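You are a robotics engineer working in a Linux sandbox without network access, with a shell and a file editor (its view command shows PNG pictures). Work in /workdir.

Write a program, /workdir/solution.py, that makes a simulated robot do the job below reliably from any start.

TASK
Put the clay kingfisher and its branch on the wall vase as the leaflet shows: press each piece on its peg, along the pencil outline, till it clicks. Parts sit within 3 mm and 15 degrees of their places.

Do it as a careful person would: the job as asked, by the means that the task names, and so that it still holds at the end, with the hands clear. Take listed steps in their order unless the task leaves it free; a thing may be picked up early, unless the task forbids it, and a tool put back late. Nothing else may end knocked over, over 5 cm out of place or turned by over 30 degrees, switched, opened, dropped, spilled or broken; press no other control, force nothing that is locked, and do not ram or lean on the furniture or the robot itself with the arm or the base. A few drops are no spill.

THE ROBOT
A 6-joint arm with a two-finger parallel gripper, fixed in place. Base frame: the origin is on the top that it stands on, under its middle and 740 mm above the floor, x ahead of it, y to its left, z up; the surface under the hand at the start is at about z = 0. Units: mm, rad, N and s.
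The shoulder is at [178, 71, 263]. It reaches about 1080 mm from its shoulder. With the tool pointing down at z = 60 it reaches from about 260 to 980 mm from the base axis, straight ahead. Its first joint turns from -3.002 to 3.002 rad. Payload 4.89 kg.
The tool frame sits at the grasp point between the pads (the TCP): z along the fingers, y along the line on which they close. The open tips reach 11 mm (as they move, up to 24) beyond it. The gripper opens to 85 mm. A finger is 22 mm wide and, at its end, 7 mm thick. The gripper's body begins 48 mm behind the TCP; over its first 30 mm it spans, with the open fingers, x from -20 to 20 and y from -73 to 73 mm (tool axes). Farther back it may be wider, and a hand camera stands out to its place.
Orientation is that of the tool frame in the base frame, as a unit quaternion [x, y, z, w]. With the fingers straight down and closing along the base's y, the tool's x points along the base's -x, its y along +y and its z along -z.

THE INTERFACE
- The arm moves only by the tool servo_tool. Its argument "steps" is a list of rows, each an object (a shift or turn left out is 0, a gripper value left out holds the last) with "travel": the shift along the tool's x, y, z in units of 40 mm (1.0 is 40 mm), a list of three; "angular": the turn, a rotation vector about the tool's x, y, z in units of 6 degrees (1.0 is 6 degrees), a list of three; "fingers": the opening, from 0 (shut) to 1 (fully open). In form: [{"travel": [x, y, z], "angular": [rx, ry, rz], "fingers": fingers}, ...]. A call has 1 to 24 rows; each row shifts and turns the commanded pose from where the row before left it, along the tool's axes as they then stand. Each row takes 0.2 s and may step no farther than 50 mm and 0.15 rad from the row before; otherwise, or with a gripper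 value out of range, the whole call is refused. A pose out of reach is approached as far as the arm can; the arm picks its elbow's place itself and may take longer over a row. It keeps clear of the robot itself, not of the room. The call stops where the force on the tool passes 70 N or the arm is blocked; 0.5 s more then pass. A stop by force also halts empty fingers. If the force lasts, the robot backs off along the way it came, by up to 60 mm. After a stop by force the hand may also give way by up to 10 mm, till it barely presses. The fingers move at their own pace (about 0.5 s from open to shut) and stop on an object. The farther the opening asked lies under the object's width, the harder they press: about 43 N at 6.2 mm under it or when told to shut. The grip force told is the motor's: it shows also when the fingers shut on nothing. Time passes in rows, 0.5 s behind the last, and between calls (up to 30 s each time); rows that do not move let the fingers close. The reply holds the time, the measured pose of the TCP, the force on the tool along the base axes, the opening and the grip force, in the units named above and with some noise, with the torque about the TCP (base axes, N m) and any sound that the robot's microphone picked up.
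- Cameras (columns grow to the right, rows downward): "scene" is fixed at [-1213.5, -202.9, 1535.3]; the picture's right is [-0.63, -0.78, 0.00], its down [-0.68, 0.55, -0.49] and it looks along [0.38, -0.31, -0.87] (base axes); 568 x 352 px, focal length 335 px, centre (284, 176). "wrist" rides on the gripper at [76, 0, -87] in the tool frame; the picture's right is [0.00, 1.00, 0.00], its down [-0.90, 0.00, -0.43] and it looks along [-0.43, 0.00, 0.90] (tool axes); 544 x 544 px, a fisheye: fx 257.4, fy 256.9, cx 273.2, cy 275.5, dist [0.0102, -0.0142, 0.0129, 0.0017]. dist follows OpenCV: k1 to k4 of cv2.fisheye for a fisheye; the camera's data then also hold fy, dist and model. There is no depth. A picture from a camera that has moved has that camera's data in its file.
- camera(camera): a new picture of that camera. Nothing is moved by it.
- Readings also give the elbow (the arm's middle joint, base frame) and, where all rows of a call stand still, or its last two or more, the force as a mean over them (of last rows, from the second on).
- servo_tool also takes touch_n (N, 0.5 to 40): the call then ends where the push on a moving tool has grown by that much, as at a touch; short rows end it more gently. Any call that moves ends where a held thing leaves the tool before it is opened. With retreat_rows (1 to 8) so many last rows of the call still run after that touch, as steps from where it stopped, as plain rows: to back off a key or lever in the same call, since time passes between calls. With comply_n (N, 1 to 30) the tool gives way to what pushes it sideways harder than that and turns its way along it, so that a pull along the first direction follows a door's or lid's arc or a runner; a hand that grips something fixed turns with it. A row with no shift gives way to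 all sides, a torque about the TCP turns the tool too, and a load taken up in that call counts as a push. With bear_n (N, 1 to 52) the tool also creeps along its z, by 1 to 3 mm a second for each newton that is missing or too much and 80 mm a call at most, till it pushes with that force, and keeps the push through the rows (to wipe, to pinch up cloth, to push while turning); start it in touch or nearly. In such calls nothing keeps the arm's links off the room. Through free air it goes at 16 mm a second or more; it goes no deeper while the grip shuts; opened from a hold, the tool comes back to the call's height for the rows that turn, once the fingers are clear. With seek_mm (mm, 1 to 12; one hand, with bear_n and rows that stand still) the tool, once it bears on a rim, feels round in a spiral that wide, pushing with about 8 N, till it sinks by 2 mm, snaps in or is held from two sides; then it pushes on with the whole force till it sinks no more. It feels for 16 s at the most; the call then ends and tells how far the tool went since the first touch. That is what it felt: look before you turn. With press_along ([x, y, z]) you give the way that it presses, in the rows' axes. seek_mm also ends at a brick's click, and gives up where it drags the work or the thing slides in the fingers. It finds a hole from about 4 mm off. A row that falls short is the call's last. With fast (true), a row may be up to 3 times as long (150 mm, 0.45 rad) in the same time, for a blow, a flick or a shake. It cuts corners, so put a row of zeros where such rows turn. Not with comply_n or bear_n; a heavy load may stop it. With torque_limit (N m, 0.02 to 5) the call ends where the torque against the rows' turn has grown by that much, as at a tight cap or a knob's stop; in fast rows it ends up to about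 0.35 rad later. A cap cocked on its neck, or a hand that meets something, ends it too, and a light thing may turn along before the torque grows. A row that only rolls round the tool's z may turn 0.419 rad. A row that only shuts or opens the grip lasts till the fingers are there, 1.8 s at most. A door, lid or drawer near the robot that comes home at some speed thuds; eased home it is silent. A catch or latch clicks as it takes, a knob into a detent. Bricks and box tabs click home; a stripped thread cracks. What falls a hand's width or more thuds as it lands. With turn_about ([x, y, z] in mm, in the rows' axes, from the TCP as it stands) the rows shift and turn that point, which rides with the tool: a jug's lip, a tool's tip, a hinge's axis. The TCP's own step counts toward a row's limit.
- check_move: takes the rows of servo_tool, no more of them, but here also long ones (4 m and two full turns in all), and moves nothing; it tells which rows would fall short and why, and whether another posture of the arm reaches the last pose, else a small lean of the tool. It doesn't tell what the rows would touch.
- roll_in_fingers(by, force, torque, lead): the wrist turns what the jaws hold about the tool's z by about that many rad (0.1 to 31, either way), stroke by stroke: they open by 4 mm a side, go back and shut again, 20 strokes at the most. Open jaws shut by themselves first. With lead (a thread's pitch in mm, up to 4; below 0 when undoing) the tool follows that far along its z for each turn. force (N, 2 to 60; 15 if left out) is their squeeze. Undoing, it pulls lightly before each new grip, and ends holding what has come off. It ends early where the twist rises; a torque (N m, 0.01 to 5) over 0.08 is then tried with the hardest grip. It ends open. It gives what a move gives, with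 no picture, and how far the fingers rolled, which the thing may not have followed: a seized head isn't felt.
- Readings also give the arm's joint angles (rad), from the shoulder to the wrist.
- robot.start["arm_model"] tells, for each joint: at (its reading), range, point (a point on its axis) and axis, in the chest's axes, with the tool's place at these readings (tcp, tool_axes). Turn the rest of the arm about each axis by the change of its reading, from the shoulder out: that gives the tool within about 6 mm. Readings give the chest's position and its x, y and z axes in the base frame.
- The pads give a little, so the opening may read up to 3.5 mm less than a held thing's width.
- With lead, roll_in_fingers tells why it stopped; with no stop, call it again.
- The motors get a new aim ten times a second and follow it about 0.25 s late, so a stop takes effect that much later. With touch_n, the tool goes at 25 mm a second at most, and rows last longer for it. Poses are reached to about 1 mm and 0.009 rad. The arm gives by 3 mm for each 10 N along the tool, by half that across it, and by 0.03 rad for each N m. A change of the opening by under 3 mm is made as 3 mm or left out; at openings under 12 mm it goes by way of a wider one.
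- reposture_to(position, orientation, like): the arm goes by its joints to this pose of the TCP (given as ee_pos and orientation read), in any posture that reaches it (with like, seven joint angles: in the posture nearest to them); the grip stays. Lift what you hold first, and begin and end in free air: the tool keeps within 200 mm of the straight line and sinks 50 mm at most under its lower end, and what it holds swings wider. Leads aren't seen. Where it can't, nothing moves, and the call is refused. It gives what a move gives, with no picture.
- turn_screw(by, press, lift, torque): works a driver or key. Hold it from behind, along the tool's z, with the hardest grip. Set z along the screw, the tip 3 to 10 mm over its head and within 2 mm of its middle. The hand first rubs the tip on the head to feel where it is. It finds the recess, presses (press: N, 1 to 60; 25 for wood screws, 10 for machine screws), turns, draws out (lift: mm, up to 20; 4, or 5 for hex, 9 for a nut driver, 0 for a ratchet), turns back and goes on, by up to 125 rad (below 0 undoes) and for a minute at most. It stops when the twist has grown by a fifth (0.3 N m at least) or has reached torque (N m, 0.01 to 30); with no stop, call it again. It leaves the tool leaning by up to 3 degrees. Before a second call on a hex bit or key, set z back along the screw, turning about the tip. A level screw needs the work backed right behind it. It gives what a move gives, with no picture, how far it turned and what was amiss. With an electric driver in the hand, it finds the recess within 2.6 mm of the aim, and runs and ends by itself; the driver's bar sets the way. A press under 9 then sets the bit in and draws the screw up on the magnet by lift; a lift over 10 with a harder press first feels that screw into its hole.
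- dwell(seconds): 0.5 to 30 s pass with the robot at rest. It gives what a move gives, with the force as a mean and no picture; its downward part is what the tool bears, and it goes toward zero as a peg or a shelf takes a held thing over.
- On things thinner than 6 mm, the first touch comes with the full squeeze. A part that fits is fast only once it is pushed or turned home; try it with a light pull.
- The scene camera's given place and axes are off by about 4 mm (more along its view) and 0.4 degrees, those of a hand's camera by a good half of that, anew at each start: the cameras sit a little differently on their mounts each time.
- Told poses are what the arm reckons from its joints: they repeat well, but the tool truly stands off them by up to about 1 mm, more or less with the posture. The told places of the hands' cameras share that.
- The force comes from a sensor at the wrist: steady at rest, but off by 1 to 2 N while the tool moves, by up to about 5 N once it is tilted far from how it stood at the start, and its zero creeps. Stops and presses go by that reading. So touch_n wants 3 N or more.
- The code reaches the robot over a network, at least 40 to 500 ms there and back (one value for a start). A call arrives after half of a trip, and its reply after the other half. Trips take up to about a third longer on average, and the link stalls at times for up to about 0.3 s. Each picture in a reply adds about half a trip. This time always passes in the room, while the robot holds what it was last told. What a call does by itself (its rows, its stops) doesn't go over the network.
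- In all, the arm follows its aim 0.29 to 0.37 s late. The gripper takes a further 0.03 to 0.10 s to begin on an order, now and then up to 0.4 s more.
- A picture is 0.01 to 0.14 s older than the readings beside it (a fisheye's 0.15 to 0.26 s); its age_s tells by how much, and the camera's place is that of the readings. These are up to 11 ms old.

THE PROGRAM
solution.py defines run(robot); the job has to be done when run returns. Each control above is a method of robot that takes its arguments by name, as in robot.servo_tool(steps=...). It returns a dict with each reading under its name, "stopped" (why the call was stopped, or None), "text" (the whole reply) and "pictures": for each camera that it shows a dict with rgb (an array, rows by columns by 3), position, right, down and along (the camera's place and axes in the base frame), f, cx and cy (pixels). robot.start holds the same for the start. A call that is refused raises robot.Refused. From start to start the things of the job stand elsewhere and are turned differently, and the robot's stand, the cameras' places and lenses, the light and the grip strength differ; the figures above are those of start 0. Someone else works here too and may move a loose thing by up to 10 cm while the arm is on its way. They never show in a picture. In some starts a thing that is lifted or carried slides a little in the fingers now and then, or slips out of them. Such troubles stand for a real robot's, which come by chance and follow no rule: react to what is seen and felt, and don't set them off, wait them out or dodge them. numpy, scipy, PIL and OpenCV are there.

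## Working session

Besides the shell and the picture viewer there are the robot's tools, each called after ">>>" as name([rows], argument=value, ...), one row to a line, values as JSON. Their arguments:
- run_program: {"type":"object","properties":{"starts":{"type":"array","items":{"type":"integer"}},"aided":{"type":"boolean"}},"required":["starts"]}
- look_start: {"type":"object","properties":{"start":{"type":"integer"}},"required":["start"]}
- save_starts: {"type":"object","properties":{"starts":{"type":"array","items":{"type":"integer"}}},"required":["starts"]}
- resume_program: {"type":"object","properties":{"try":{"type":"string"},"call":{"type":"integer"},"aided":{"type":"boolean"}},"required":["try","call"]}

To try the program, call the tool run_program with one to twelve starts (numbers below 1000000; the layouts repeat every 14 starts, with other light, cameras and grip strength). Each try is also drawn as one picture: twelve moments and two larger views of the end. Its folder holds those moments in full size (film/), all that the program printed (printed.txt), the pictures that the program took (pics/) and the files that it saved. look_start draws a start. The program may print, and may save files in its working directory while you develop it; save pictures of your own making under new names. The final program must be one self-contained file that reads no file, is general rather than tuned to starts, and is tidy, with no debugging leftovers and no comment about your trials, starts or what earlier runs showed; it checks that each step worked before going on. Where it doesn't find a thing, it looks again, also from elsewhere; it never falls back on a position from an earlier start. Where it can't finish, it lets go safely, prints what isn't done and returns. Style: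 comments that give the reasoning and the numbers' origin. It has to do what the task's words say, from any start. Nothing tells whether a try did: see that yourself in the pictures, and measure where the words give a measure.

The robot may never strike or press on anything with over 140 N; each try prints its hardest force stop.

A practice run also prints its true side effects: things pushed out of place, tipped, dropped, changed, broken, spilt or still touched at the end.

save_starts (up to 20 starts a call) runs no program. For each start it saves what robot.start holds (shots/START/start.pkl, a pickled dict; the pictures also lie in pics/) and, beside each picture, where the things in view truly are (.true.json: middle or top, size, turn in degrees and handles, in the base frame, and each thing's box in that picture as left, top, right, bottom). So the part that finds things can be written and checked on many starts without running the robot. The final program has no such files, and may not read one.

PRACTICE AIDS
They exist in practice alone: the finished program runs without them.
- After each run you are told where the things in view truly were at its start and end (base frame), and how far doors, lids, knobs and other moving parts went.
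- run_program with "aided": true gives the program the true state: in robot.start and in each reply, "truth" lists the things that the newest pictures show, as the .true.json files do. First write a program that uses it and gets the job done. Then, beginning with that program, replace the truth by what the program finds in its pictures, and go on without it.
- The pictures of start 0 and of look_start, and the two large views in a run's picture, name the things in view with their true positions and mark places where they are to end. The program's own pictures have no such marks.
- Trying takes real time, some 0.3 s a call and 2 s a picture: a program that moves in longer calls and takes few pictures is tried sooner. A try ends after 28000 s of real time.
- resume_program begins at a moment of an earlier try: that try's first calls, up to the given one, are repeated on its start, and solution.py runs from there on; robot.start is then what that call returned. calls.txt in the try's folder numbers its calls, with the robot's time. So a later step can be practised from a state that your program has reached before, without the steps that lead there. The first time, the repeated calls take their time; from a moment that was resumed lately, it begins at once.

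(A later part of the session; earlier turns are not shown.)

```bash
cd /workdir && cat src/00*.py src/10_kit.py src/20_arm.py 2>/dev/null
```

```text
"""Press the clay kingfisher relief onto the pegs of the wall vase.

The hand camera finds the vase, is calibrated on the vase's pencil lines and maps
the bench. Then each piece, in the leaflet's order, is measured from several sides,
laid flat and face up if it isn't, carried over its peg and pressed till it snaps.
Lengths are in mm, angles in rad unless named degrees, poses are 4 x 4 matrices.
"""
from functools import cache, cached_property
from itertools import islice, product

import cv2
import numpy as np
from scipy import ndimage
from scipy.optimize import least_squares
from scipy.spatial.transform import Rotation

UP = np.array([0.0, 0.0, 1.0])


class Trouble(Exception):
    """A step didn't work out; the message says which."""


# ---------------------------------------------------------------- geometry

def pose(position=(0, 0, 0), turn=(0, 0, 0)):
    """A pose from a position and a rotation vector or matrix."""
    T = np.eye(4)
    T[:3, :3] = turn if np.ndim(turn) == 2 else cv2.Rodrigues(np.array(turn, float))[0]
    T[:3, 3] = position
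    return T


def inverse(T):
    return pose(-T[:3, :3].T @ T[:3, 3], T[:3, :3].T)


def apply(T, points):
    return np.asarray(points, float) @ T[:3, :3].T + T[:3, 3]


def shifted(T, by):
    return pose(by) @ T


def turn_of(T):
    return Rotation.from_matrix(T[:3, :3]).as_rotvec()


def yaw_of(T):
    return np.arctan2(T[1, 0], T[0, 0])


def tilt_of(T):
    return np.arccos(np.clip(T[2, 2], -1, 1))


def norm(v):
    return np.sqrt((np.asarray(v, float) ** 2).sum(-1))


def unit(v):
    return v / (norm(v)[..., None] + 1e-12)


def turn_between(a, b):
    """The least turn that takes one unit vector to another."""
    return unit(np.cross(a, b)) * np.arccos(np.clip(a @ b, -1, 1))


def heading(angle):
    """Level unit vectors at these angles from x."""
    return np.stack([np.cos(angle), np.sin(angle), 0 * angle], -1)


def around(count):
    return np.arange(count) * 2 * np.pi / count


def at_height(xy, z):
    xy = np.asarray(xy, float)
    return np.concatenate([xy, np.broadcast_to(z, xy.shape[:-1])[..., None]], -1)


def hull_of(points):
    """Indices of the convex hull of 2D points, anticlockwise when y is up."""
    return cv2.convexHull(points.astype(np.float32), returnPoints=False)[:, 0]


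def along_outline(outline, spacing):
    """Evenly spaced points on an anticlockwise outline, and their outward normals."""
    closed = np.vstack([outline, outline[:1]])
    run_length = np.r_[0, np.cumsum(norm(np.diff(closed, axis=0)))]

    def point(s):
        return np.stack([np.interp(s % run_length[-1], run_length, c) for c in closed.T], -1)

    s = np.linspace(0, run_length[-1], int(run_length[-1] / spacing), endpoint=False)
    tangent = unit(point(s + 0.3) - point(s - 0.3))
    return point(s), np.c_[tangent[:, 1], -tangent[:, 0]]


# ---------------------------------------------------------------- the kit
# The vase's frame lies on the bench under its middle, with y toward its neck. The
# outlines and pegs were measured on the vase's face in rectified close pictures
# (to about 0.2 mm); each piece has the shape of its pencil outline.

def cut_oval(centre, radii, degrees, low, high):
    """An oval, trimmed to the box from low to high."""
    rim = apply(pose(turn=np.radians(degrees) * UP), heading(around(60)) * [*radii, 0])
    rim = np.clip(rim[:, :2] + centre, low, high)
    return rim[hull_of(rim)]


def round_bar(*discs):
    """The hull of some discs, each given as x, y, radius."""
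    rim = np.vstack([heading(around(24))[:, :2] * r + [x, y] for x, y, r in discs])
    return rim[hull_of(rim)]


def leaf_shape(blunt, sharp, half_width):
    """A pointed oval that is widest a little nearer to its blunt end."""
    t = np.linspace(0, 1, 21)[:, None]
    axis = np.subtract(sharp, blunt)
    side = unit(axis[::-1] * [-1, 1]) * half_width * np.abs(np.sin(np.pi * t ** 0.89)) ** 0.86
    return np.vstack([(blunt + t * axis - side)[:-1], (blunt + t * axis + side)[:0:-1]])


def blossom(centre):
    angle = around(40)
    return centre + heading(angle)[:, :2] * (10.6 + 1.8 * np.abs(np.cos(2.5 * angle)))[:, None]


FACE = 46.0  # height of the vase's flat face
BOARD_HEIGHT = 12.0
PEG = 5.0  # height of a peg
THICK, WALL = 12.0, 8.3  # height of a piece and of its upright wall
VASE_SIDE = np.array([(55, -144), (58, -138), (54, -130), (64, -120), (85, -100), (98, -80),
                      (105, -60), (108, -30), (105, 0), (99, 20), (89, 40), (72, 60), (50, 80),
                      (40, 90), (34, 100), (34, 115), (45, 130), (53, 140), (48, 144)], float)
VASE_OUTLINE = np.vstack([VASE_SIDE, VASE_SIDE[::-1] * [-1, 1]])


class Piece:
    """A clay piece. Its frame sits at the mouth of its hole, with the vase's axes when seated."""

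    def __init__(self, name, colour, peg, outline, across, grip=(0, 0, 0),
                 symmetry=1, aside=(0, 0), carrier=None):
        self.name, self.colour, self.symmetry = name, colour, symmetry
        self.seat = pose([*peg, FACE + (THICK if carrier else 0)])  # in the vase's frame
        self.outline = outline - peg
        self.across = heading(np.radians(across))  # the jaws close along this line
        self.grip = np.array(grip, float)  # through this point; its z makes the hold shallower
        self.aside = np.array([*aside, 0.0])  # the way away from a neighbour that it abuts
        self.carrier = carrier  # the piece that bears its peg, if the vase doesn't
        self.middle = np.r_[along_outline(self.outline, 1)[0].mean(0), THICK / 2]
        self.radius = norm(self.outline - self.middle[:2]).max()
        # An upright wall under a rounded shoulder: its corners, and points all over its skin.
        profile = [(0, 1), (WALL, 1), (10.2, 0.93), (11.5, 0.76), (THICK, 0.5)]
        self.points = self.rings(self.outline, profile)
        self.skin = self.rings(along_outline(self.outline, 1)[0], profile + [(z, 1) for z in range(1, 8)])
        self.pose = None  # where it was last seen
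        self.last_known = None  # a point to begin a search at
        self.refuted = []  # places where it seemed to be but wasn't
        self.tried = []  # grips that have been tried on it
        self.seated = False

    def rings(self, outline, profile):
        return np.vstack([at_height(size * outline + (1 - size) * self.middle[:2], z) for z, size in profile])

    @property
    def centre(self):
        return apply(self.pose, self.middle)

    def covers(self, point):
        """Whether the point is under the piece, or within 2 mm of that."""
        plan = apply(self.pose, self.points)[:, :2].astype(np.float32)
        return cv2.pointPolygonTest(plan[hull_of(plan)], point[:2].tolist(), True) > -2


def make_pieces():
    """The pieces in the leaflet's order; each grip leaves the fingers room at its turn."""
    def flower(name, peg, across, **more):
        return Piece(name, "pink", peg, blossom(peg), across, symmetry=5, **more)

    return [
        Piece("body", "orange", (-23.4, -17.1),
              cut_oval((-25.25, -16.75), (24.95, 46.75), -8.8, (-60, -58.5), (10, 18.2)),
              -8.8, grip=(-1.8, 0.3, 0)),
        Piece("head", "blue", (-20.6, 36.1),
              cut_oval((-18.6, 34.25), (24.9, 21.75), 1, (-50, 19.5), (3.5, 60)),
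              0, grip=(0.6, -1.2, 0), aside=(0, 1)),
        Piece("tail", "teal", (-34.8, -79.7),
              round_bar((-40.0, -64.0, 4.0), (-25.4, -63.9, 4.0), (-34.1, -101.9, 3.9),
                        (-41.5, -100.9, 3.9)), -7.5, grip=(-0.6, -4.5, 0), aside=(0, -1)),
        Piece("beak", "black", (17.4, 35.3),
              round_bar((5.9, 41.8, 1.0), (5.9, 28.9, 1.0), (64.4, 34.2, 1.7)),
              89, grip=(6, 0, 0), aside=(1, 0)),
        Piece("eye", "black", (-11.6, 39.3), round_bar((-11.6, 39.3, 6.0)), 0,
              symmetry=12, carrier="head"),
        Piece("wing", "blue", (-29.7, -16.7), leaf_shape((-24.1, 12.9), (-36.7, -52.1), 13.45),
              -11, carrier="body"),
        Piece("twig", "brown", (13.8, -70.4),
              round_bar((-7.1, -72.4, 6.2), (36.9, -68.2, 5.4)), 95.5),
        Piece("branch", "brown", (33.6, -30.5),
              round_bar((4.8, -46.5, 6.55), (66.35, -12.25, 5.35)), 119),
        Piece("yellow leaf", "yellow", (58.6, -47.3),
              leaf_shape((43.1, -41.8), (74.15, -52.7), 8.45), 70.6, grip=(3.3, -1.2, 0)),
        Piece("green leaf", "green", (27.5, 1.6),
              leaf_shape((14.6, -12.7), (40.4, 15.9), 8.85), 138),
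        flower("left flower", (-63.85, -70.75), 108),
        flower("lower flower", (56.8, -84.0), 72),
        # One finger has to stay above the tip of the green leaf.
        flower("upper flower", (60.3, 12.6), 0, grip=(0, 0, 3), aside=(1, 0)),
        Piece("fish", "white", (9.3, -106.2),
              leaf_shape((-14.9, -108.85), (33.5, -103.45), 9.4), 96.4),
    ]


# ---------------------------------------------------------------- the hand and the room

CAMERA = pose([76, 0, -87], [0, -0.445, 0])  # the hand camera's nominal place; it looks along z
OPEN = 85.0


def tip_reach(gap):
    """How far the fingertips stand beyond the TCP, as felt on the bench at these openings."""
    return np.interp(gap, [20, 30, 40, 55, 70, 85], [24.2, 23.5, 22.4, 20.0, 16.3, 11.2])


def box_points(low, high, spacing):
    """Points on the faces of a box."""
    axes = [np.linspace(a, b, int(np.ceil((b - a) / spacing)) + 1) for a, b in zip(low, high)]
    grid = np.stack(np.meshgrid(*axes), -1).reshape(-1, 3)
    return grid[(np.isclose(grid, low) | np.isclose(grid, high)).any(1)]


@cache
def hand_boxes(gap):
    """The hand as boxes in the tool frame, the four boxes of the fingers first.

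    The sizes are from the data sheet, side views and touches of the leaning hand on the bench.
    """
    y, tip = gap / 2, tip_reach(gap)
    waist, hips = min(73, y + 42), max(64, y + 31)
    one_side = [box_points([-11, y, tip - 16], [11, y + 7.5, tip], 3),
                box_points([-11, y, tip - 36], [11, y + 13, tip - 16], 5),
                box_points([-15, y - 2, tip - 58], [15, y + 30, tip - 36], 12)]
    return [box * [1, side, 1] for box in one_side for side in (1, -1)] + [
        box_points([-20, -waist, -70], [20, waist, tip - 58], 14),
        box_points([-20, -hips, -105], [20, hips, -70], 14),
        box_points([-52, -16, -130], [-30, 16, -85], 14),
        box_points([-38, -38, -190], [38, 38, -85], 16),
        apply(CAMERA, box_points([-16, -22, -35], [14, 22, 0], 12))]


def pointing_down(position, yaw, pitch=0.0):
    """A tool pose with the camera toward yaw; a positive pitch raises the camera."""
    x = heading(yaw)
    return pose(position, np.c_[x, np.cross(-UP, x), -UP]) @ pose(turn=[0, pitch, 0])


class Relief:
    """The heights of all that the hand must keep off, on a 1 mm grid over the arm's reach."""
    CORNER, SHAPE = np.array([-200, -1300]), (2600, 1600)
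    WALL = 2000

    def __init__(self):
        self.heights = np.zeros(self.SHAPE, np.float32)
        self.widened = {}

    def add(self, outline, height):
        """Raise the ground inside an outline; height is a number or a function of x, y."""
        cells = outline[:, :2] - self.CORNER
        low = np.clip(np.floor(cells.min(0)), 0, self.SHAPE[::-1]).astype(int)
        high = np.clip(np.ceil(cells.max(0)) + 1, 0, self.SHAPE[::-1]).astype(int)
        patch = self.heights[low[1]:high[1], low[0]:high[0]]
        if patch.size:
            inside = filled(patch.shape, cells - low)
            if callable(height):
                height = height(np.argwhere(inside)[:, ::-1] + low + self.CORNER)
            patch[inside] = np.maximum(patch[inside], height)
            self.widened = {}

    def under(self, points, within=0):
        """The greatest height within so many mm of each point."""
        if within not in self.widened:
            self.widened[within] = cv2.dilate(self.heights, np.ones((2 * within + 1,) * 2))
        cells = np.rint(points[..., :2] - self.CORNER).astype(int)
        cells = np.clip(cells, 0, np.array(self.SHAPE[::-1]) - 1)
        return self.widened[within][cells[..., 1], cells[..., 0]]

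    def clearance(self, points, within=0):
        return (points[:, 2] - self.under(points, within)).min()


def filled(shape, polygon):
    mask = np.zeros(shape, np.uint8)
    cv2.fillPoly(mask, [np.rint(polygon * 16).astype(np.int32)], 1, shift=4)
    return mask > 0


# ---------------------------------------------------------------- the arm
# Link lengths as robot.start["arm_model"] gives them.

SHOULDER = np.array([60.0, 0.0, 263.0])  # on the first joint's axis
UPPER_ARM, FOREARM, WRIST_OFFSET, WRIST_LINK, TOOL_LENGTH = 425.0, 392.0, 134.0, 100.0, 242.0
STRETCH = UPPER_ARM + FOREARM - 6  # keeps the elbow off its stop
GIVE = np.array([0.15, 0.15, 0.3])  # mm for each N along the tool's axes
ROLL_LIMIT = 2.98  # the last joint ends at 3.05


def posture_of(T):
    """A tool pose as first joint, the forearm's end in the arm's plane, and three wrist angles."""
    x, _, z, tcp = T[:3].T
    wrist = tcp - TOOL_LENGTH * z - SHOULDER
    swing = np.arctan2(wrist[1], wrist[0]) - np.arcsin(min(1, WRIST_OFFSET / norm(wrist[:2])))
    out, side = heading(swing), heading(swing + np.pi / 2)
    link = unit(np.cross(z, side))
    end = wrist - WRIST_LINK * link
    return np.array([swing, end @ out, end[2], np.arctan2(link[2], link @ out),
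                     np.arcsin(z @ side), np.arctan2(np.cross(x, link) @ z, -link @ x)])


def pose_of(posture):
    swing, reach, rise, pitch, lean, roll = posture
    out, side = heading(swing), heading(swing + np.pi / 2)
    link = np.cos(pitch) * out + np.sin(pitch) * UP
    z = np.cos(lean) * np.cross(side, link) + np.sin(lean) * side
    x = -np.cos(roll) * link - np.sin(roll) * np.cross(z, link)
    wrist = SHOULDER + reach * out + rise * UP + WRIST_OFFSET * side + WRIST_LINK * link
    return pose(wrist + TOOL_LENGTH * z, np.c_[x, np.cross(z, x), z])


def in_reach(T):
    """Within the joints' ranges, and well away from the shoulder's and wrist's dead points."""
    _, reach, rise, pitch, lean, roll = posture_of(T)
    return (reach > 120 and np.hypot(reach, rise) < STRETCH and abs(pitch) < 1.4
            and abs(lean) < 1.15 and abs(roll) < ROLL_LIMIT)


def raised(T, by):
    """The pose so much higher, drawn in where the arm would be overstretched there."""
    posture = posture_of(T) + [0, 0, by, 0, 0, 0]
    posture[1] = min(posture[1], np.sqrt((STRETCH + 3) ** 2 - posture[2] ** 2))
    return pose_of(posture)


def link_points(T):
    """Points on the centre lines of the wrist and of the forearm."""
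    swing, reach, rise = posture_of(T)[:3]
    out, side = heading(swing), heading(swing + np.pi / 2)
    span = np.hypot(reach, rise)
    slope = np.arctan2(rise, reach) + np.arccos(np.clip(
        (span ** 2 + UPPER_ARM ** 2 - FOREARM ** 2) / (2 * span * UPPER_ARM), -1, 1))
    elbow = SHOULDER + UPPER_ARM * (np.cos(slope) * out + np.sin(slope) * UP)
    end = SHOULDER + reach * out + rise * UP
    knots = [elbow, end, end + WRIST_OFFSET * side, apply(T, [0, 0, -TOOL_LENGTH])]
    return np.vstack([np.linspace(a, b, 6) for a, b in zip(knots, knots[1:])])


class Hand:
    """The hand at one opening and the points of what it holds, for judging room."""

    def __init__(self, gap, *load):
        boxes = hand_boxes(round(gap))
        self.fingers, self.rest = np.vstack([*boxes[:4], *load]), np.vstack(boxes[4:])

    def room(self, relief, T, beside=1):
        """How far the hand could sink. The body keeps 3 mm spare, and the links are 60 mm thick."""
        return min(relief.clearance(apply(T, self.fingers), beside),
                   relief.clearance(apply(T, self.rest), 9) - 3,
                   relief.clearance(link_points(T), 55) - 70)


class Arm:
    """Moves the tool by absolute poses and keeps the last readings."""

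    def __init__(self, robot):
        self.robot = robot
        self.relief = Relief()
        self.load = np.zeros((0, 3))  # points of what is held, in the tool frame
        self.snaps = 0  # how many pieces are home, by ear
        self.note(robot.start)

    def note(self, reply):
        self.reply = reply
        self.pose = pose(reply["ee_pos"], Rotation.from_quat(reply["orientation"]).as_matrix())
        self.gap, self.force = reply["finger_gap"], np.array(reply["wrist_force"])
        self.listen(reply)

    def listen(self, reply):
        """A piece snaps as it goes home, and pops if it comes off again."""
        for line in reply["text"].splitlines():
            if line.startswith("heard"):
                self.snaps += line.count("snap") + line.count("click") - line.count("pop")
        return reply

    def servo(self, rows, **options):
        """One call; tells whether it ran to its end."""
        self.note(self.robot.servo_tool(steps=rows, **options))
        return not self.reply["stopped"] and "out of reach" not in self.reply["text"]

    def rows_through(self, poses, step, turn=0.13):
        """Rows that lead in straight lines through these poses."""
        rows, here = [], self.pose
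        for there in poses:
            shift, spin = there[:3, 3] - here[:3, 3], turn_of(inverse(here) @ there)
            count = int(max(1, np.ceil(norm(shift) / step), np.ceil(norm(spin) / turn)))
            for i in range(count):
                axes = (here @ pose(turn=spin * i / count))[:3, :3]
                rows.append({"travel": (shift @ axes / count / 40).tolist(),
                             "angular": (np.degrees(spin) / count / 6).tolist()})
            here = there
        return rows

    def move(self, *poses, step=45.0, **options):
        """Go through the poses; two still rows at the end let the arm and the picture settle."""
        rows = self.rows_through(poses, step) + [{}, {}]
        size = int(np.ceil(len(rows) / np.ceil(len(rows) / 24)))
        return all(self.servo(rows[i:i + size], **options) for i in range(0, len(rows), size))

    def settle(self, T, within=0.6):
        """Each move ends some 0.4 mm off at random, so try a few times for a close one."""
        for _ in range(4):
            if norm(self.pose[:3, 3] - T[:3, 3]) < within or not self.move(T, step=5):
                break

    def set_gap(self, gap):
        self.servo([{"fingers": float(np.clip(gap / OPEN, 0, 1))}, {}])

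    def push(self, newtons, **options):
        """Bear down along the tool, then take the load off again, so that nothing springs later."""
        self.servo([{}] * 6, bear_n=newtons, **options)
        for _ in range(3):
            if norm(self.force) > 4:
                give = self.force @ self.pose[:3, :3] * GIVE * 0.85
                self.servo([{"travel": (give / 40 / 3).tolist()}] * 3 + [{}])

    def way_to(self, goal, margin=18.0):
        """Poses that lead up, over all that stands in between, and down to the goal.

        Blending postures keeps every joint in its range. Close to its base the hand has
        no room to turn, so it first draws out to where the forearm ends 300 mm away.
        """
        knots = [posture_of(self.pose), posture_of(goal)]
        if abs(knots[1] - knots[0])[3:].max() > 0.5:
            knots[1:1] = [np.maximum(k, [-np.inf, 300] + [-np.inf] * 4) for k in knots]
        way = [self.pose]
        for a, b in zip(knots, knots[1:]):
            count = int(np.ceil(norm((b - a) * [max(a[1], b[1]) + 200, 1, 1, 350, 350, 320]) / 38))
            way += [pose_of(a + (b - a) * (i + 1) / count) for i in range(count)]
        hand = Hand(self.gap, self.load)
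        lift = np.array([max(0, margin - hand.room(self.relief, T, 20)) for T in way])
        if lift.max() > 400:
            return None
        # Rise early and sink late, with no dip in between.
        lift = ndimage.maximum_filter1d(lift, 3)
        lift = np.minimum(np.maximum.accumulate(lift), np.maximum.accumulate(lift[::-1])[::-1])
        return [raised(T, by) for T, by in zip(way, lift)] + [goal]

    def can_go(self, goal, *then):
        """Whether there is a way on which the arm also keeps clear of the robot itself."""
        way = self.way_to(goal)
        if way is None:
            return False
        way = [way[i] for i in np.unique(np.linspace(0, len(way) - 2, 16).astype(int))]
        rows = self.rows_through(way + [goal, *then], step=np.inf, turn=np.inf)
        return "fall short" not in self.listen(self.robot.check_move(steps=rows))["text"]

    def travel(self, goal, margin=18.0):
        way = self.way_to(goal, margin)
        if way is None:
            raise Trouble("there is no free way for the arm")
        if not self.move(*way):
            raise Trouble(f"the arm didn't arrive ({self.reply['stopped'] or 'out of reach'})")
```

```bash
cd /workdir && cat src/30_camera.py src/40_edges.py src/50_pieces.py
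```

```text
# ---------------------------------------------------------------- the hand camera

class Picture:
    """A fisheye picture; mount is the camera's pose in the tool frame."""

    def __init__(self, data, tool, gap, mount):
        self.rgb = data["rgb"].astype(np.float32)
        self.tool, self.pose = tool, tool @ mount
        self.focal = np.array([data["f"], data["fy"]])
        self.centre = np.array([data["cx"], data["cy"]]) - 0.5  # from pixel edges to indices
        self.distortion = np.r_[np.asarray(data["dist"])[::-1], 1]
        ahead = [box for box in hand_boxes(gap) if box[:, 2].max() > -75]  # of the lens
        self.hand = np.any([self.covered_by(apply(tool, box)) for box in ahead], 0)
        self.clear = self.unhidden(2).astype(np.float32)

    def project(self, points):
        local = (np.asarray(points, float) - self.pose[:3, 3]) @ self.pose[:3, :3]
        off_axis = norm(local[..., :2]) + 1e-9
        angle = np.arctan2(off_axis, local[..., 2])
        bent = angle * np.polyval(self.distortion, np.minimum(angle, 1.4) ** 2)
        return self.centre + self.focal * local[..., :2] * (bent / off_axis)[..., None]

    def rays(self, pixels):
        flat = (pixels - self.centre) / self.focal
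        angle = bent = norm(flat)
        for _ in range(5):
            angle = bent / np.polyval(self.distortion, angle ** 2)
        return at_height(unit(flat) * np.sin(angle)[..., None], np.cos(angle)) @ self.pose[:3, :3].T

    def on_level(self, pixels, z):
        """Where these pixels' rays meet the level z."""
        rays, eye = self.rays(pixels), self.pose[:3, 3]
        return eye + rays * ((z - eye[2]) / rays[..., 2])[..., None]

    def covered_by(self, points):
        """The pixels that a convex thing covers."""
        pixels = self.project(points)
        return filled(self.rgb.shape[:2], pixels[hull_of(pixels)])

    def unhidden(self, spare):
        """The pixels inside the lens's circle and at least so many pixels off the hand."""
        rows, columns = np.indices(self.hand.shape)
        in_circle = np.hypot(columns - self.centre[0], rows - self.centre[1]) < 1.1 * self.focal[0]
        return in_circle & ~grown(self.hand, spare)

    @cached_property
    def edges(self):
        """Each pixel's edge as a complex number: up to 1 long, at twice its normal's angle."""
        shade = cv2.GaussianBlur(shades(self.rgb), (0, 0), 0.7)
        down, right = np.gradient(shade, axis=(0, 1))
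        squares = (right + 1j * down) ** 2
        return ndimage.gaussian_filter(squares.sum(-1) / (abs(squares).sum(-1) + 0.035 ** 2), 0.7)

    def at(self, points, image=None):
        """The picture, or an image made from it, read off at an array of points in the room."""
        return read_off(self.rgb if image is None else image, self.project(points))


def read_off(image, pixels):
    return cv2.remap(image.astype(np.float32, copy=False), pixels.astype(np.float32), None,
                     cv2.INTER_LINEAR)


def grown(mask, by):
    """A mask widened by so many pixels, or narrowed if that is below zero."""
    disc = cv2.getStructuringElement(cv2.MORPH_ELLIPSE, (2 * abs(by) + 1,) * 2)
    return (cv2.dilate if by > 0 else cv2.erode)(mask.astype(np.uint8), disc) > 0


def level_grid(frame, half_x, half_y, spacing, z=0.0):
    """Points of a frame's level z; columns run along its x and rows along its y."""
    x, y = (np.arange(-int(h / spacing), int(h / spacing) + 1) * spacing for h in (half_x, half_y))
    return apply(frame, at_height(np.stack(np.meshgrid(x, y), -1), z))


def tints(rgb):
    """Log red over green and log green over blue, which shade changes little."""
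    log = np.log(rgb + 6)
    return log[..., 0] - log[..., 1], log[..., 1] - log[..., 2]


def shades(rgb):
    """Both tints and, weighted down because shadows change it most, the log brightness."""
    return np.stack([*tints(rgb), 0.4 * np.log(rgb.sum(-1) + 30)], -1)


def ramp(value, zero, one):
    return np.clip((value - zero) / (one - zero), 0, 1)


def match_outline(grid, within, without, outline, yaws):
    """The pose on the bench that gathers most of one score inside an outline and of another
    round it, and its match. Scores and match run from -1 to 1; yaws count from the grid's x."""
    step = grid[0, 1] - grid[0, 0]
    half = int(norm(outline).max() / norm(step)) + 7
    best = (None, -np.inf)
    for yaw in yaws:
        cells = apply(pose(turn=yaw * UP), at_height(outline, 0))[:, :2] / norm(step)
        inside = filled((2 * half + 1,) * 2, cells + half)
        ring = grown(inside, 5) & ~inside
        match = sum(share * cv2.filter2D(image.astype(np.float32), -1, mask / mask.sum())
                    for share, image, mask in ((0.65, within, inside), (0.35, without, ring)))
        if match.max() > best[1]:
            where = grid.reshape(-1, 3)[match.argmax()] * [1, 1, 0]
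            best = (pose(where, (np.arctan2(step[1], step[0]) + yaw) * UP), match.max())
    return best


def camera_at(target, distance, yaw, pitch=0.0):
    """The tool pose from which the camera's axis meets the target at this distance."""
    T = pointing_down(target, yaw, pitch)
    return T @ pose(-apply(CAMERA, distance * UP))


# ---------------------------------------------------------------- finding the vase

def spot_vase(picture):
    """The vase's rough pose, as the orange shape with bare bench round it, and the match."""
    grid = level_grid(pose([600, 0, 0]), 700, 1000, 4.0, FACE / 2)
    red, green = tints(picture.at(grid))
    seen = picture.at(grid, picture.unhidden(14))
    warm = ramp(red + green, 0.15, 0.35) * ramp(red, -0.02, 0.04)
    orange = ramp(red, 0.1, 0.35) * ramp(green, 0.3, 0.7)
    return match_outline(grid, seen * (warm + orange - 1), seen * (1 - 2 * warm),
                         VASE_OUTLINE, around(120))


def pencil_lines(pieces):
    """Points and normals of the outlines still in sight, but for those that run side by side."""
    lines = [(p, *along_outline(p.outline + p.seat[:2, 3], 1.5)) for p in pieces if not p.carrier]
    points, normals = [], []
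    for piece, own, outward in lines:
        others = np.vstack([line for other, line, _ in lines if other is not piece])
        alone = (norm(own[:, None] - others).min(1) > 3) & (not piece.seated)
        points.append(own[alone])
        normals.append(outward[alone])
    return at_height(np.vstack(points), FACE), at_height(np.vstack(normals), 0)


def bare_clay(picture, things=()):
    """The pixels that show bare terracotta, clear of the hand and of these convex things."""
    bare = (sum(tints(picture.rgb)) > 0.45) & picture.unhidden(4)
    for points in things:
        bare &= ~picture.covered_by(points)
    return grown(bare, -2)


def match_lines(picture, bare, vase, points, reach, turns):
    """The vase's pose within this reach and these turns that best lays its lines on dark pixels."""
    shade = cv2.GaussianBlur(np.log(picture.rgb[..., :2].sum(-1) + 12), (0, 0), 0.6)
    dip = cv2.morphologyEx(shade, cv2.MORPH_BLACKHAT, np.ones((5, 5)))
    dip = np.minimum(dip, 0.08)  # about a pencil line's contrast; pegs count no more than that
    spacing, half = 0.5, 120
    dark = picture.at(level_grid(vase, half + reach, half + reach, spacing, FACE),
                      (dip - cv2.GaussianBlur(dip, (0, 0), 3)) * bare)
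    best = (-np.inf, None)
    for yaw in turns:
        drawing = np.zeros((int(2 * half / spacing) + 1,) * 2, np.float32)
        cells = np.rint((apply(pose(turn=yaw * UP), points) + half) / spacing).astype(int)
        drawing[cells[:, 1], cells[:, 0]] = 1 / len(points)
        _, value, _, cell = cv2.minMaxLoc(cv2.matchTemplate(dark, drawing, cv2.TM_CCORR))
        if value > best[0]:
            best = (value, vase @ pose([*(np.array(cell) * spacing - reach), 0], yaw * UP))
    return best[1]


def measure_lines(picture, bare, vase, points, normals, reach):
    """Which points have a thin dark line within reach across them, and at which pixels."""
    across = np.arange(-reach - 1, reach + 1.01, 0.1)
    tangents = np.cross(UP, normals)
    strips = [apply(vase, (points + a * tangents)[:, None] + across[:, None] * normals[:, None])
              for a in (-0.6, 0, 0.6)]
    shade = np.log(np.mean([picture.at(strip)[..., :2].sum(-1) for strip in strips], 0) + 12)
    shade = ndimage.gaussian_filter1d(shade, 2.5, axis=1)
    dip = (shade[:, :-20] + shade[:, 20:]) / 2 - shade[:, 10:-10]
    index, each = dip.argmax(1), np.arange(len(points))
    depth = np.minimum(shade[each, index], shade[each, index + 20]) - shade[each, index + 10]
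    found = ((depth > 0.012) & (index > 0) & (index < dip.shape[1] - 1)
             & (picture.at(strips[1], bare).min(1) > 0.5))
    return found, picture.project(strips[1][each, index + 10])[found]


def line_errors(picture, vase, points, normals, pixels):
    seen = apply(inverse(vase), picture.on_level(pixels, vase[2, 3] + FACE))
    return ((seen - points) * normals).sum(1)


def track_vase(picture, vase, pieces, reach, degrees, *load):
    """The vase's pose from its pencil lines in one picture, and the share of them that agree."""
    points, normals = pencil_lines(pieces)
    seated = [apply(vase @ piece.seat, piece.points) for piece in pieces if piece.seated]
    bare = bare_clay(picture, [*seated, *load])
    vase = match_lines(picture, bare, vase, points, reach, np.radians(range(-degrees, degrees + 1)))
    found, pixels = measure_lines(picture, bare, vase, points, normals, 1.2)

    def moved(x):
        return vase @ pose([x[0], x[1], 0], x[2] / 100 * UP)

    def errors(x):
        return np.r_[line_errors(picture, moved(x), points[found], normals[found], pixels), 0.3 * x]

    fit = least_squares(errors, np.zeros(3), loss="cauchy", f_scale=0.2)
    in_sight = picture.at(apply(vase, points)[None], bare).sum()
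    return moved(fit.x), (abs(fit.fun[:-3]) < 0.3).sum() / max(in_sight, 40)


def fit_mount(pictures, mount, vase, pieces):
    """The camera's mount and the vase's pose that explain the lines from all sides, and the misfit.

    The told mount is off by some mm, more than a peg forgives; as the hand turns, its error
    turns along while the vase stays, so the two can be told apart. The arm's own error differs
    with its posture, so each picture may also shift by a few tenths.
    """
    points, normals = pencil_lines(pieces)
    bare = [bare_clay(picture) for picture in pictures]
    apparent = [track_vase(picture, vase, pieces, 14, 1)[0] for picture in pictures]

    def unpack(x):
        return mount @ pose(x[:3], x[3:6] / 500), vase @ pose(x[6:9], x[9] / 100 * UP)

    def errors(x):
        (mounted, placed), parts = unpack(x), [0.05 * x[:10], 0.4 * x[10:]]
        for picture, shift, (found, pixels) in zip(pictures, x[10:].reshape(-1, 3), sightings):
            picture.pose = shifted(picture.tool @ mounted, shift)
            parts.append(line_errors(picture, placed, points[found], normals[found], pixels))
        return np.concatenate(parts)

    x = np.zeros(10 + 3 * len(pictures))
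    for reach in (2.5, 1.5, 0.8):
        sightings = [measure_lines(*view, points, normals, reach) for view in zip(pictures, bare, apparent)]
        x = least_squares(errors, x, loss="soft_l1", f_scale=0.15, max_nfev=30).x
        misfit = np.median(abs(errors(x)))
        apparent = [unpack(x)[1]] * len(pictures)
    return *unpack(x), misfit


# ---------------------------------------------------------------- fitting convex things to edges

FIXED = 1e4  # a stiffness that no edges overcome


def contour(picture, points, count):
    """Points on a convex thing's silhouette, and its outward normals square to the line of sight.

    Half of them are spread by length and half by bend, so that a long thing's ends count too.
    """
    sight = points - picture.pose[:3, 3]
    ahead = unit(sight.mean(0))
    right = unit(np.cross(picture.pose[:3, 1], ahead))
    flat = sight @ np.c_[right, np.cross(ahead, right)] / (sight @ ahead)[:, None]
    ring = hull_of(1000 * flat)
    corners = points[np.r_[ring, ring[0]]]
    run_length = np.r_[0, np.cumsum(norm(np.diff(flat[np.r_[ring, ring[0]]], axis=0)))]
    s = np.linspace(0, run_length[-1], 200, endpoint=False)
    even = np.stack([np.interp(s, run_length, c) for c in corners.T], -1)
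    normals = unit(np.cross(np.roll(even, -1, 0) - np.roll(even, 1, 0), even - picture.pose[:3, 3]))
    bend = ndimage.uniform_filter1d(norm(normals - np.roll(normals, 1, 0)), 15, mode="wrap")
    share = np.cumsum(bend / bend.sum() + 1 / len(s)) / 2
    chosen = np.searchsorted(share, (np.arange(count) + 0.5) / count)
    return even[chosen], normals[chosen]


def edge_offsets(picture, points, normals, reach):
    """Which silhouette points show, how far out their edges lie, and how plain these are (0 to 1)."""
    step = norm(points.mean(0) - picture.pose[:3, 3]) / picture.focal[0] / 2  # half a pixel
    size = 2 * int(np.ceil(reach / step)) + 1
    across = (np.arange(size + 14) - size // 2 - 4) * step
    strips = picture.project(points[:, None] + across[:, None] * normals[:, None])
    rgb = ndimage.gaussian_filter(read_off(picture.rgb, strips), (0.7, 0.8, 0), mode="nearest")
    shade = shades(rgb)
    jump = norm(shade[:, 4:] - shade[:, :-4])
    jump = jump ** 2 / (jump ** 2 + 0.09 ** 2)  # grain and marbling stay well under 0.09
    # Shades tell which edges matter, but their logs are lopsided, so plain values place them.
    slope = norm(rgb[:, 2:] - rgb[:, :-2])
    before, peak, after = (slope[:, i:i + size] for i in (2, 3, 4))
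    plain = jump[:, 2:2 + size] * (peak >= before) * (peak >= after)
    # Patterns and highlights make edges too, but only the rim has calm ground outside it.
    unrest = jump[:, 7:7 + size] + jump[:, 10:]
    index = (plain - 0.3 * unrest - 0.25 * (across[4:4 + size] / reach) ** 2).argmax(1)
    before, peak, after, plain = (a[np.arange(len(a)), index] for a in (before, peak, after, plain))
    between = (after - before) / (2 * np.maximum(2 * peak - before - after, 1e-3))
    seen = read_off(picture.clear, strips[:, :size + 7]).min(1) > 0.5
    return seen, (across[index + 4] + np.clip(between, -1, 1) * step)[seen], plain[seen]


def fit_edges(pictures, points, T, reaches, stiffness=(0,) * 6, count=60):
    """The pose near T at which a convex thing's silhouettes lie on edges, and the share that do.

    stiffness holds back the shifts along and the turns about x, y and z; 1 weighs as much as
    one edge point. A seventh unknown takes up the swelling of things that are overexposed.
    """
    middle, stiffness = points.mean(0), np.r_[stiffness, 0.25 * count * len(pictures)]
    lever, moved = norm(points - middle).mean(), np.zeros(7)
    for reach in reaches:
        centre, found = apply(T, middle), []
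        for picture in pictures:
            rim, normals = contour(picture, apply(T, points), count)
            seen, offsets, plain = edge_offsets(picture, rim, normals, reach)
            slopes = np.c_[normals, np.cross(rim - centre, normals) / lever, np.ones(count)]
            found.append((slopes[seen], offsets, plain))
        slopes, offsets, plain = (np.concatenate(part) for part in zip(*found))
        change = np.zeros(7)
        for scale in (0.8, 0.4, 0.25, 0.25):
            trust = plain / (1 + ((offsets - slopes @ change) / (scale * reach)) ** 2)
            change = np.linalg.solve(slopes.T * trust @ slopes + np.diag(stiffness + 0.1),
                                     slopes.T * trust @ offsets - stiffness * moved)
        moved[:6] += change[:6]
        T = pose(centre + change[:3], change[3:6] / lever) @ shifted(T, -centre)
    agreement = plain / (1 + ((offsets - slopes @ change) / (0.35 * reach)) ** 2)
    return T, agreement.sum() / max(len(agreement), count / 3)


# ---------------------------------------------------------------- recognising pieces

# The pieces' median tints in the hand camera.
TINTS = {"orange": (0.42, 0.85), "blue": (-0.55, -0.38), "teal": (-0.8, 0.0), "black": (0.15, 0.1),
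         "brown": (0.52, 0.42), "yellow": (0.13, 1.25), "green": (-0.64, 0.8), "pink": (0.6, -0.25),
         "white": (0.01, 0.01)}


def likeness(rgb, colour):
    """From 0 to 1; glare may wash a colour out to about half, and shade deepen it as much."""
    tint, own = np.stack(tints(rgb), -1), np.array(TINTS[colour])
    nearest = np.clip(tint @ own / (own @ own), 0.55, 1.5)[..., None] * own
    return np.exp(-(norm(tint - nearest) / (0.17 + 0.15 * norm(nearest))) ** 2)


def likely_pixels(picture, piece):
    """Pixels amid many edges of the piece's colour, each with a weight; lone lines count little."""
    patches = ndimage.minimum_filter(likeness(cv2.blur(picture.rgb, (3, 3)), piece.colour), 3)
    edges = picture.edges * ndimage.maximum_filter(patches, 7) * picture.unhidden(5)
    size = 0.55 * piece.radius * picture.focal[0] / picture.pose[2, 3]
    total, cosine, sine = (cv2.GaussianBlur(a, (0, 0), size) for a in (abs(edges), edges.real, edges.imag))
    promise = total - 0.4 * np.hypot(cosine, sine)
    peaks = (promise == ndimage.maximum_filter(promise, int(2 * size) + 1)) & (promise > 0.015)
    return list(zip(promise[peaks], np.argwhere(peaks)[:, ::-1]))


def rim_pixels(picture, piece, T):
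    """Pixels on the piece's silhouette, and the factors that make edges along it real and positive."""
    rim, normals = contour(picture, apply(T, piece.points), 48)
    pixels = picture.project(rim)
    return pixels, (unit(picture.project(rim + 0.1 * normals) - pixels) @ [1, -1j]) ** 2


def match_piece(picture, piece, ground, roll, reach):
    """Where the piece fits best near a point of the ground, if rolled so about its long axis."""
    scale = picture.focal[0] / norm(ground - picture.pose[:3, 3])
    reach = int(reach * scale)
    stride = 1 + (reach > 25)
    padded = np.pad(picture.edges * picture.clear, 200 + reach)
    windows = np.lib.stride_tricks.sliding_window_view(padded, (2 * reach + 1,) * 2)
    rolled = pose(turn=roll * np.cross(piece.across, UP)) @ pose(-piece.middle)
    centre = ground - apply(rolled, piece.points)[:, 2].min() * UP
    best = (None, -np.inf)
    for yaw in around(int(max(16, 1.2 * piece.radius * max(scale, 1)))):
        T = pose(centre, yaw * UP) @ rolled
        pixels, factors = rim_pixels(picture, piece, T)
        columns, rows = np.clip(np.rint(pixels).astype(int) + 200, 0, len(windows) - 1).T
        score = np.tensordot(factors, windows[rows, columns, ::stride, ::stride], 1).real
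        if score.max() > best[1]:
            shift = np.array(np.unravel_index(score.argmax(), score.shape))[::-1] * stride - reach
            there = picture.on_level(picture.project(centre) + shift, centre[2])
            best = (shifted(T, there - centre), score.max())
    return best[0]


def presence(picture, piece, T):
    """How plainly the piece shows at T, up to 1: in its colour, and with an edge all the way round."""
    covered = picture.covered_by(apply(T, piece.points))
    colour = likeness(picture.rgb[covered], piece.colour).sum() / max(1, covered.sum())
    pixels, factors = rim_pixels(picture, piece, T)
    edges = ndimage.map_coordinates(picture.edges * picture.clear, pixels.T[::-1], order=1)
    support = ndimage.uniform_filter1d((edges * factors).real, 9, mode="wrap")
    return (support.mean() + support.min()) / 2 * ramp(colour, 0.1, 0.5)


def spot_piece(picture, piece, ground):
    """The piece's rough pose near a point of the ground, and its presence; few lie on their sides."""
    pixel = norm(ground - picture.pose[:3, 3]) / picture.focal[0]
    fits = []
    for roll, weight in ((0, 1), (np.pi, 0.9), (np.pi / 2, 0.75), (-np.pi / 2, 0.75)):
        T = match_piece(picture, piece, ground, roll, piece.radius + 4)
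        T, _ = fit_edges([picture], piece.points, T, pixel * np.array([4, 3, 2, 1.5]),
                         (0, 0, 3, 0.5, 0.5, 0))
        fits.append((T, weight * presence(picture, piece, T)))
    return max(fits, key=lambda fit: fit[1])


def hole_depth(pictures, T):
    """How much darker a piece's underside is at the hole's place than round it, as a log ratio."""
    rings = apply(T, heading(around(16)) * np.array([1.0, 3.6])[:, None, None])
    facing = min(pictures, key=lambda p: unit(p.pose[:3, 3] - T[:3, 3]) @ T[:3, 2])
    return np.diff(np.log(np.median(facing.at(rings).sum(-1), 1) + 20))[0]


def height_over_ground(piece, T):
    """Of the piece's lowest point, over the nearest of the levels that it could lie on."""
    lowest = apply(T, piece.points)[:, 2].min()
    return min(lowest - np.array([0, BOARD_HEIGHT, FACE, FACE + THICK]), key=abs)


def fit_piece(pictures, piece, T):
    """The piece's pose near T, and its merit: about 0.7 if right and under 0.5 if wrong."""
    T, _ = fit_edges(pictures, piece.points, T, (6, 4, 3, 2, 1.5, 1.2))
    # Each picture is off by some 0.3 mm of its own, as much as tells a piece's ends apart.
    merit = np.mean([fit_edges([p], piece.points, T, (1.2, 0.9), (1, 1, 1, FIXED, FIXED, FIXED))[1]
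                     for p in pictures])
    # Both faces cast much the same silhouette, but the wrong one floats or sinks by 3 mm.
    # The right one seems to sink by 0.7 mm, into its own shadow.
    merit -= 0.15 * ramp(abs(height_over_ground(piece, T) + 0.7), 0.7, 3)
    if T[2, 2] < -0.5:
        hole = 0.3 if piece.colour == "black" else ramp(hole_depth(pictures, T), 0.15, 0.55)
        merit += 0.25 * (hole - 0.5)
    return T, merit


def measure_piece(pictures, piece, ground):
    """The piece's pose and its merit from close pictures, whichever way it lies."""
    along = np.cross(piece.across, UP)
    fits = [fit_piece(pictures, piece, match_piece(pictures[0], piece, ground, roll, 12))
            for roll in around(8)]
    best = max(fits, key=lambda fit: fit[1])
    # What is easily mistaken: its ends, its faces, and which way it leans.
    turns = [np.pi * UP] + [by * axis for by in (np.pi, 0.35, -0.35) for axis in (along, piece.across)]
    for _ in range(3):
        fits = [fit_piece(pictures, piece, best[0] @ pose(piece.middle, turn) @ pose(-piece.middle))
                for turn in turns]
        merit, best = best[1], max(fits + [best], key=lambda fit: fit[1])
        if best[1] < merit + 0.02:
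            break
    return best


def at_rest(pictures, piece, T, relief):
    """The pose set on the ground, and level if it nearly is or if there is nothing to lean on."""
    rim = apply(T, at_height(along_outline(piece.outline, 2)[0], 0))
    ground = relief.under(rim[:, None] + 6 * heading(around(8)))
    even = ground.min() == ground.max() <= BOARD_HEIGHT
    if np.ptp(rim[:, 2]) < min(PEG - 0.5, piece.radius / 2) or (even and abs(T[2, 2]) > 0.9):
        centre, normal = apply(T, piece.middle), T[:3, 2] * np.sign(T[2, 2])
        T = pose(centre, turn_between(normal, UP)) @ shifted(T, -centre)
        T, _ = fit_edges(pictures, piece.points, T, (1.5, 1.2), (0, 0, 0, FIXED, FIXED, 0))
    height = height_over_ground(piece, T)
    return shifted(T, -height * UP) if abs(height) < 3 else T
```

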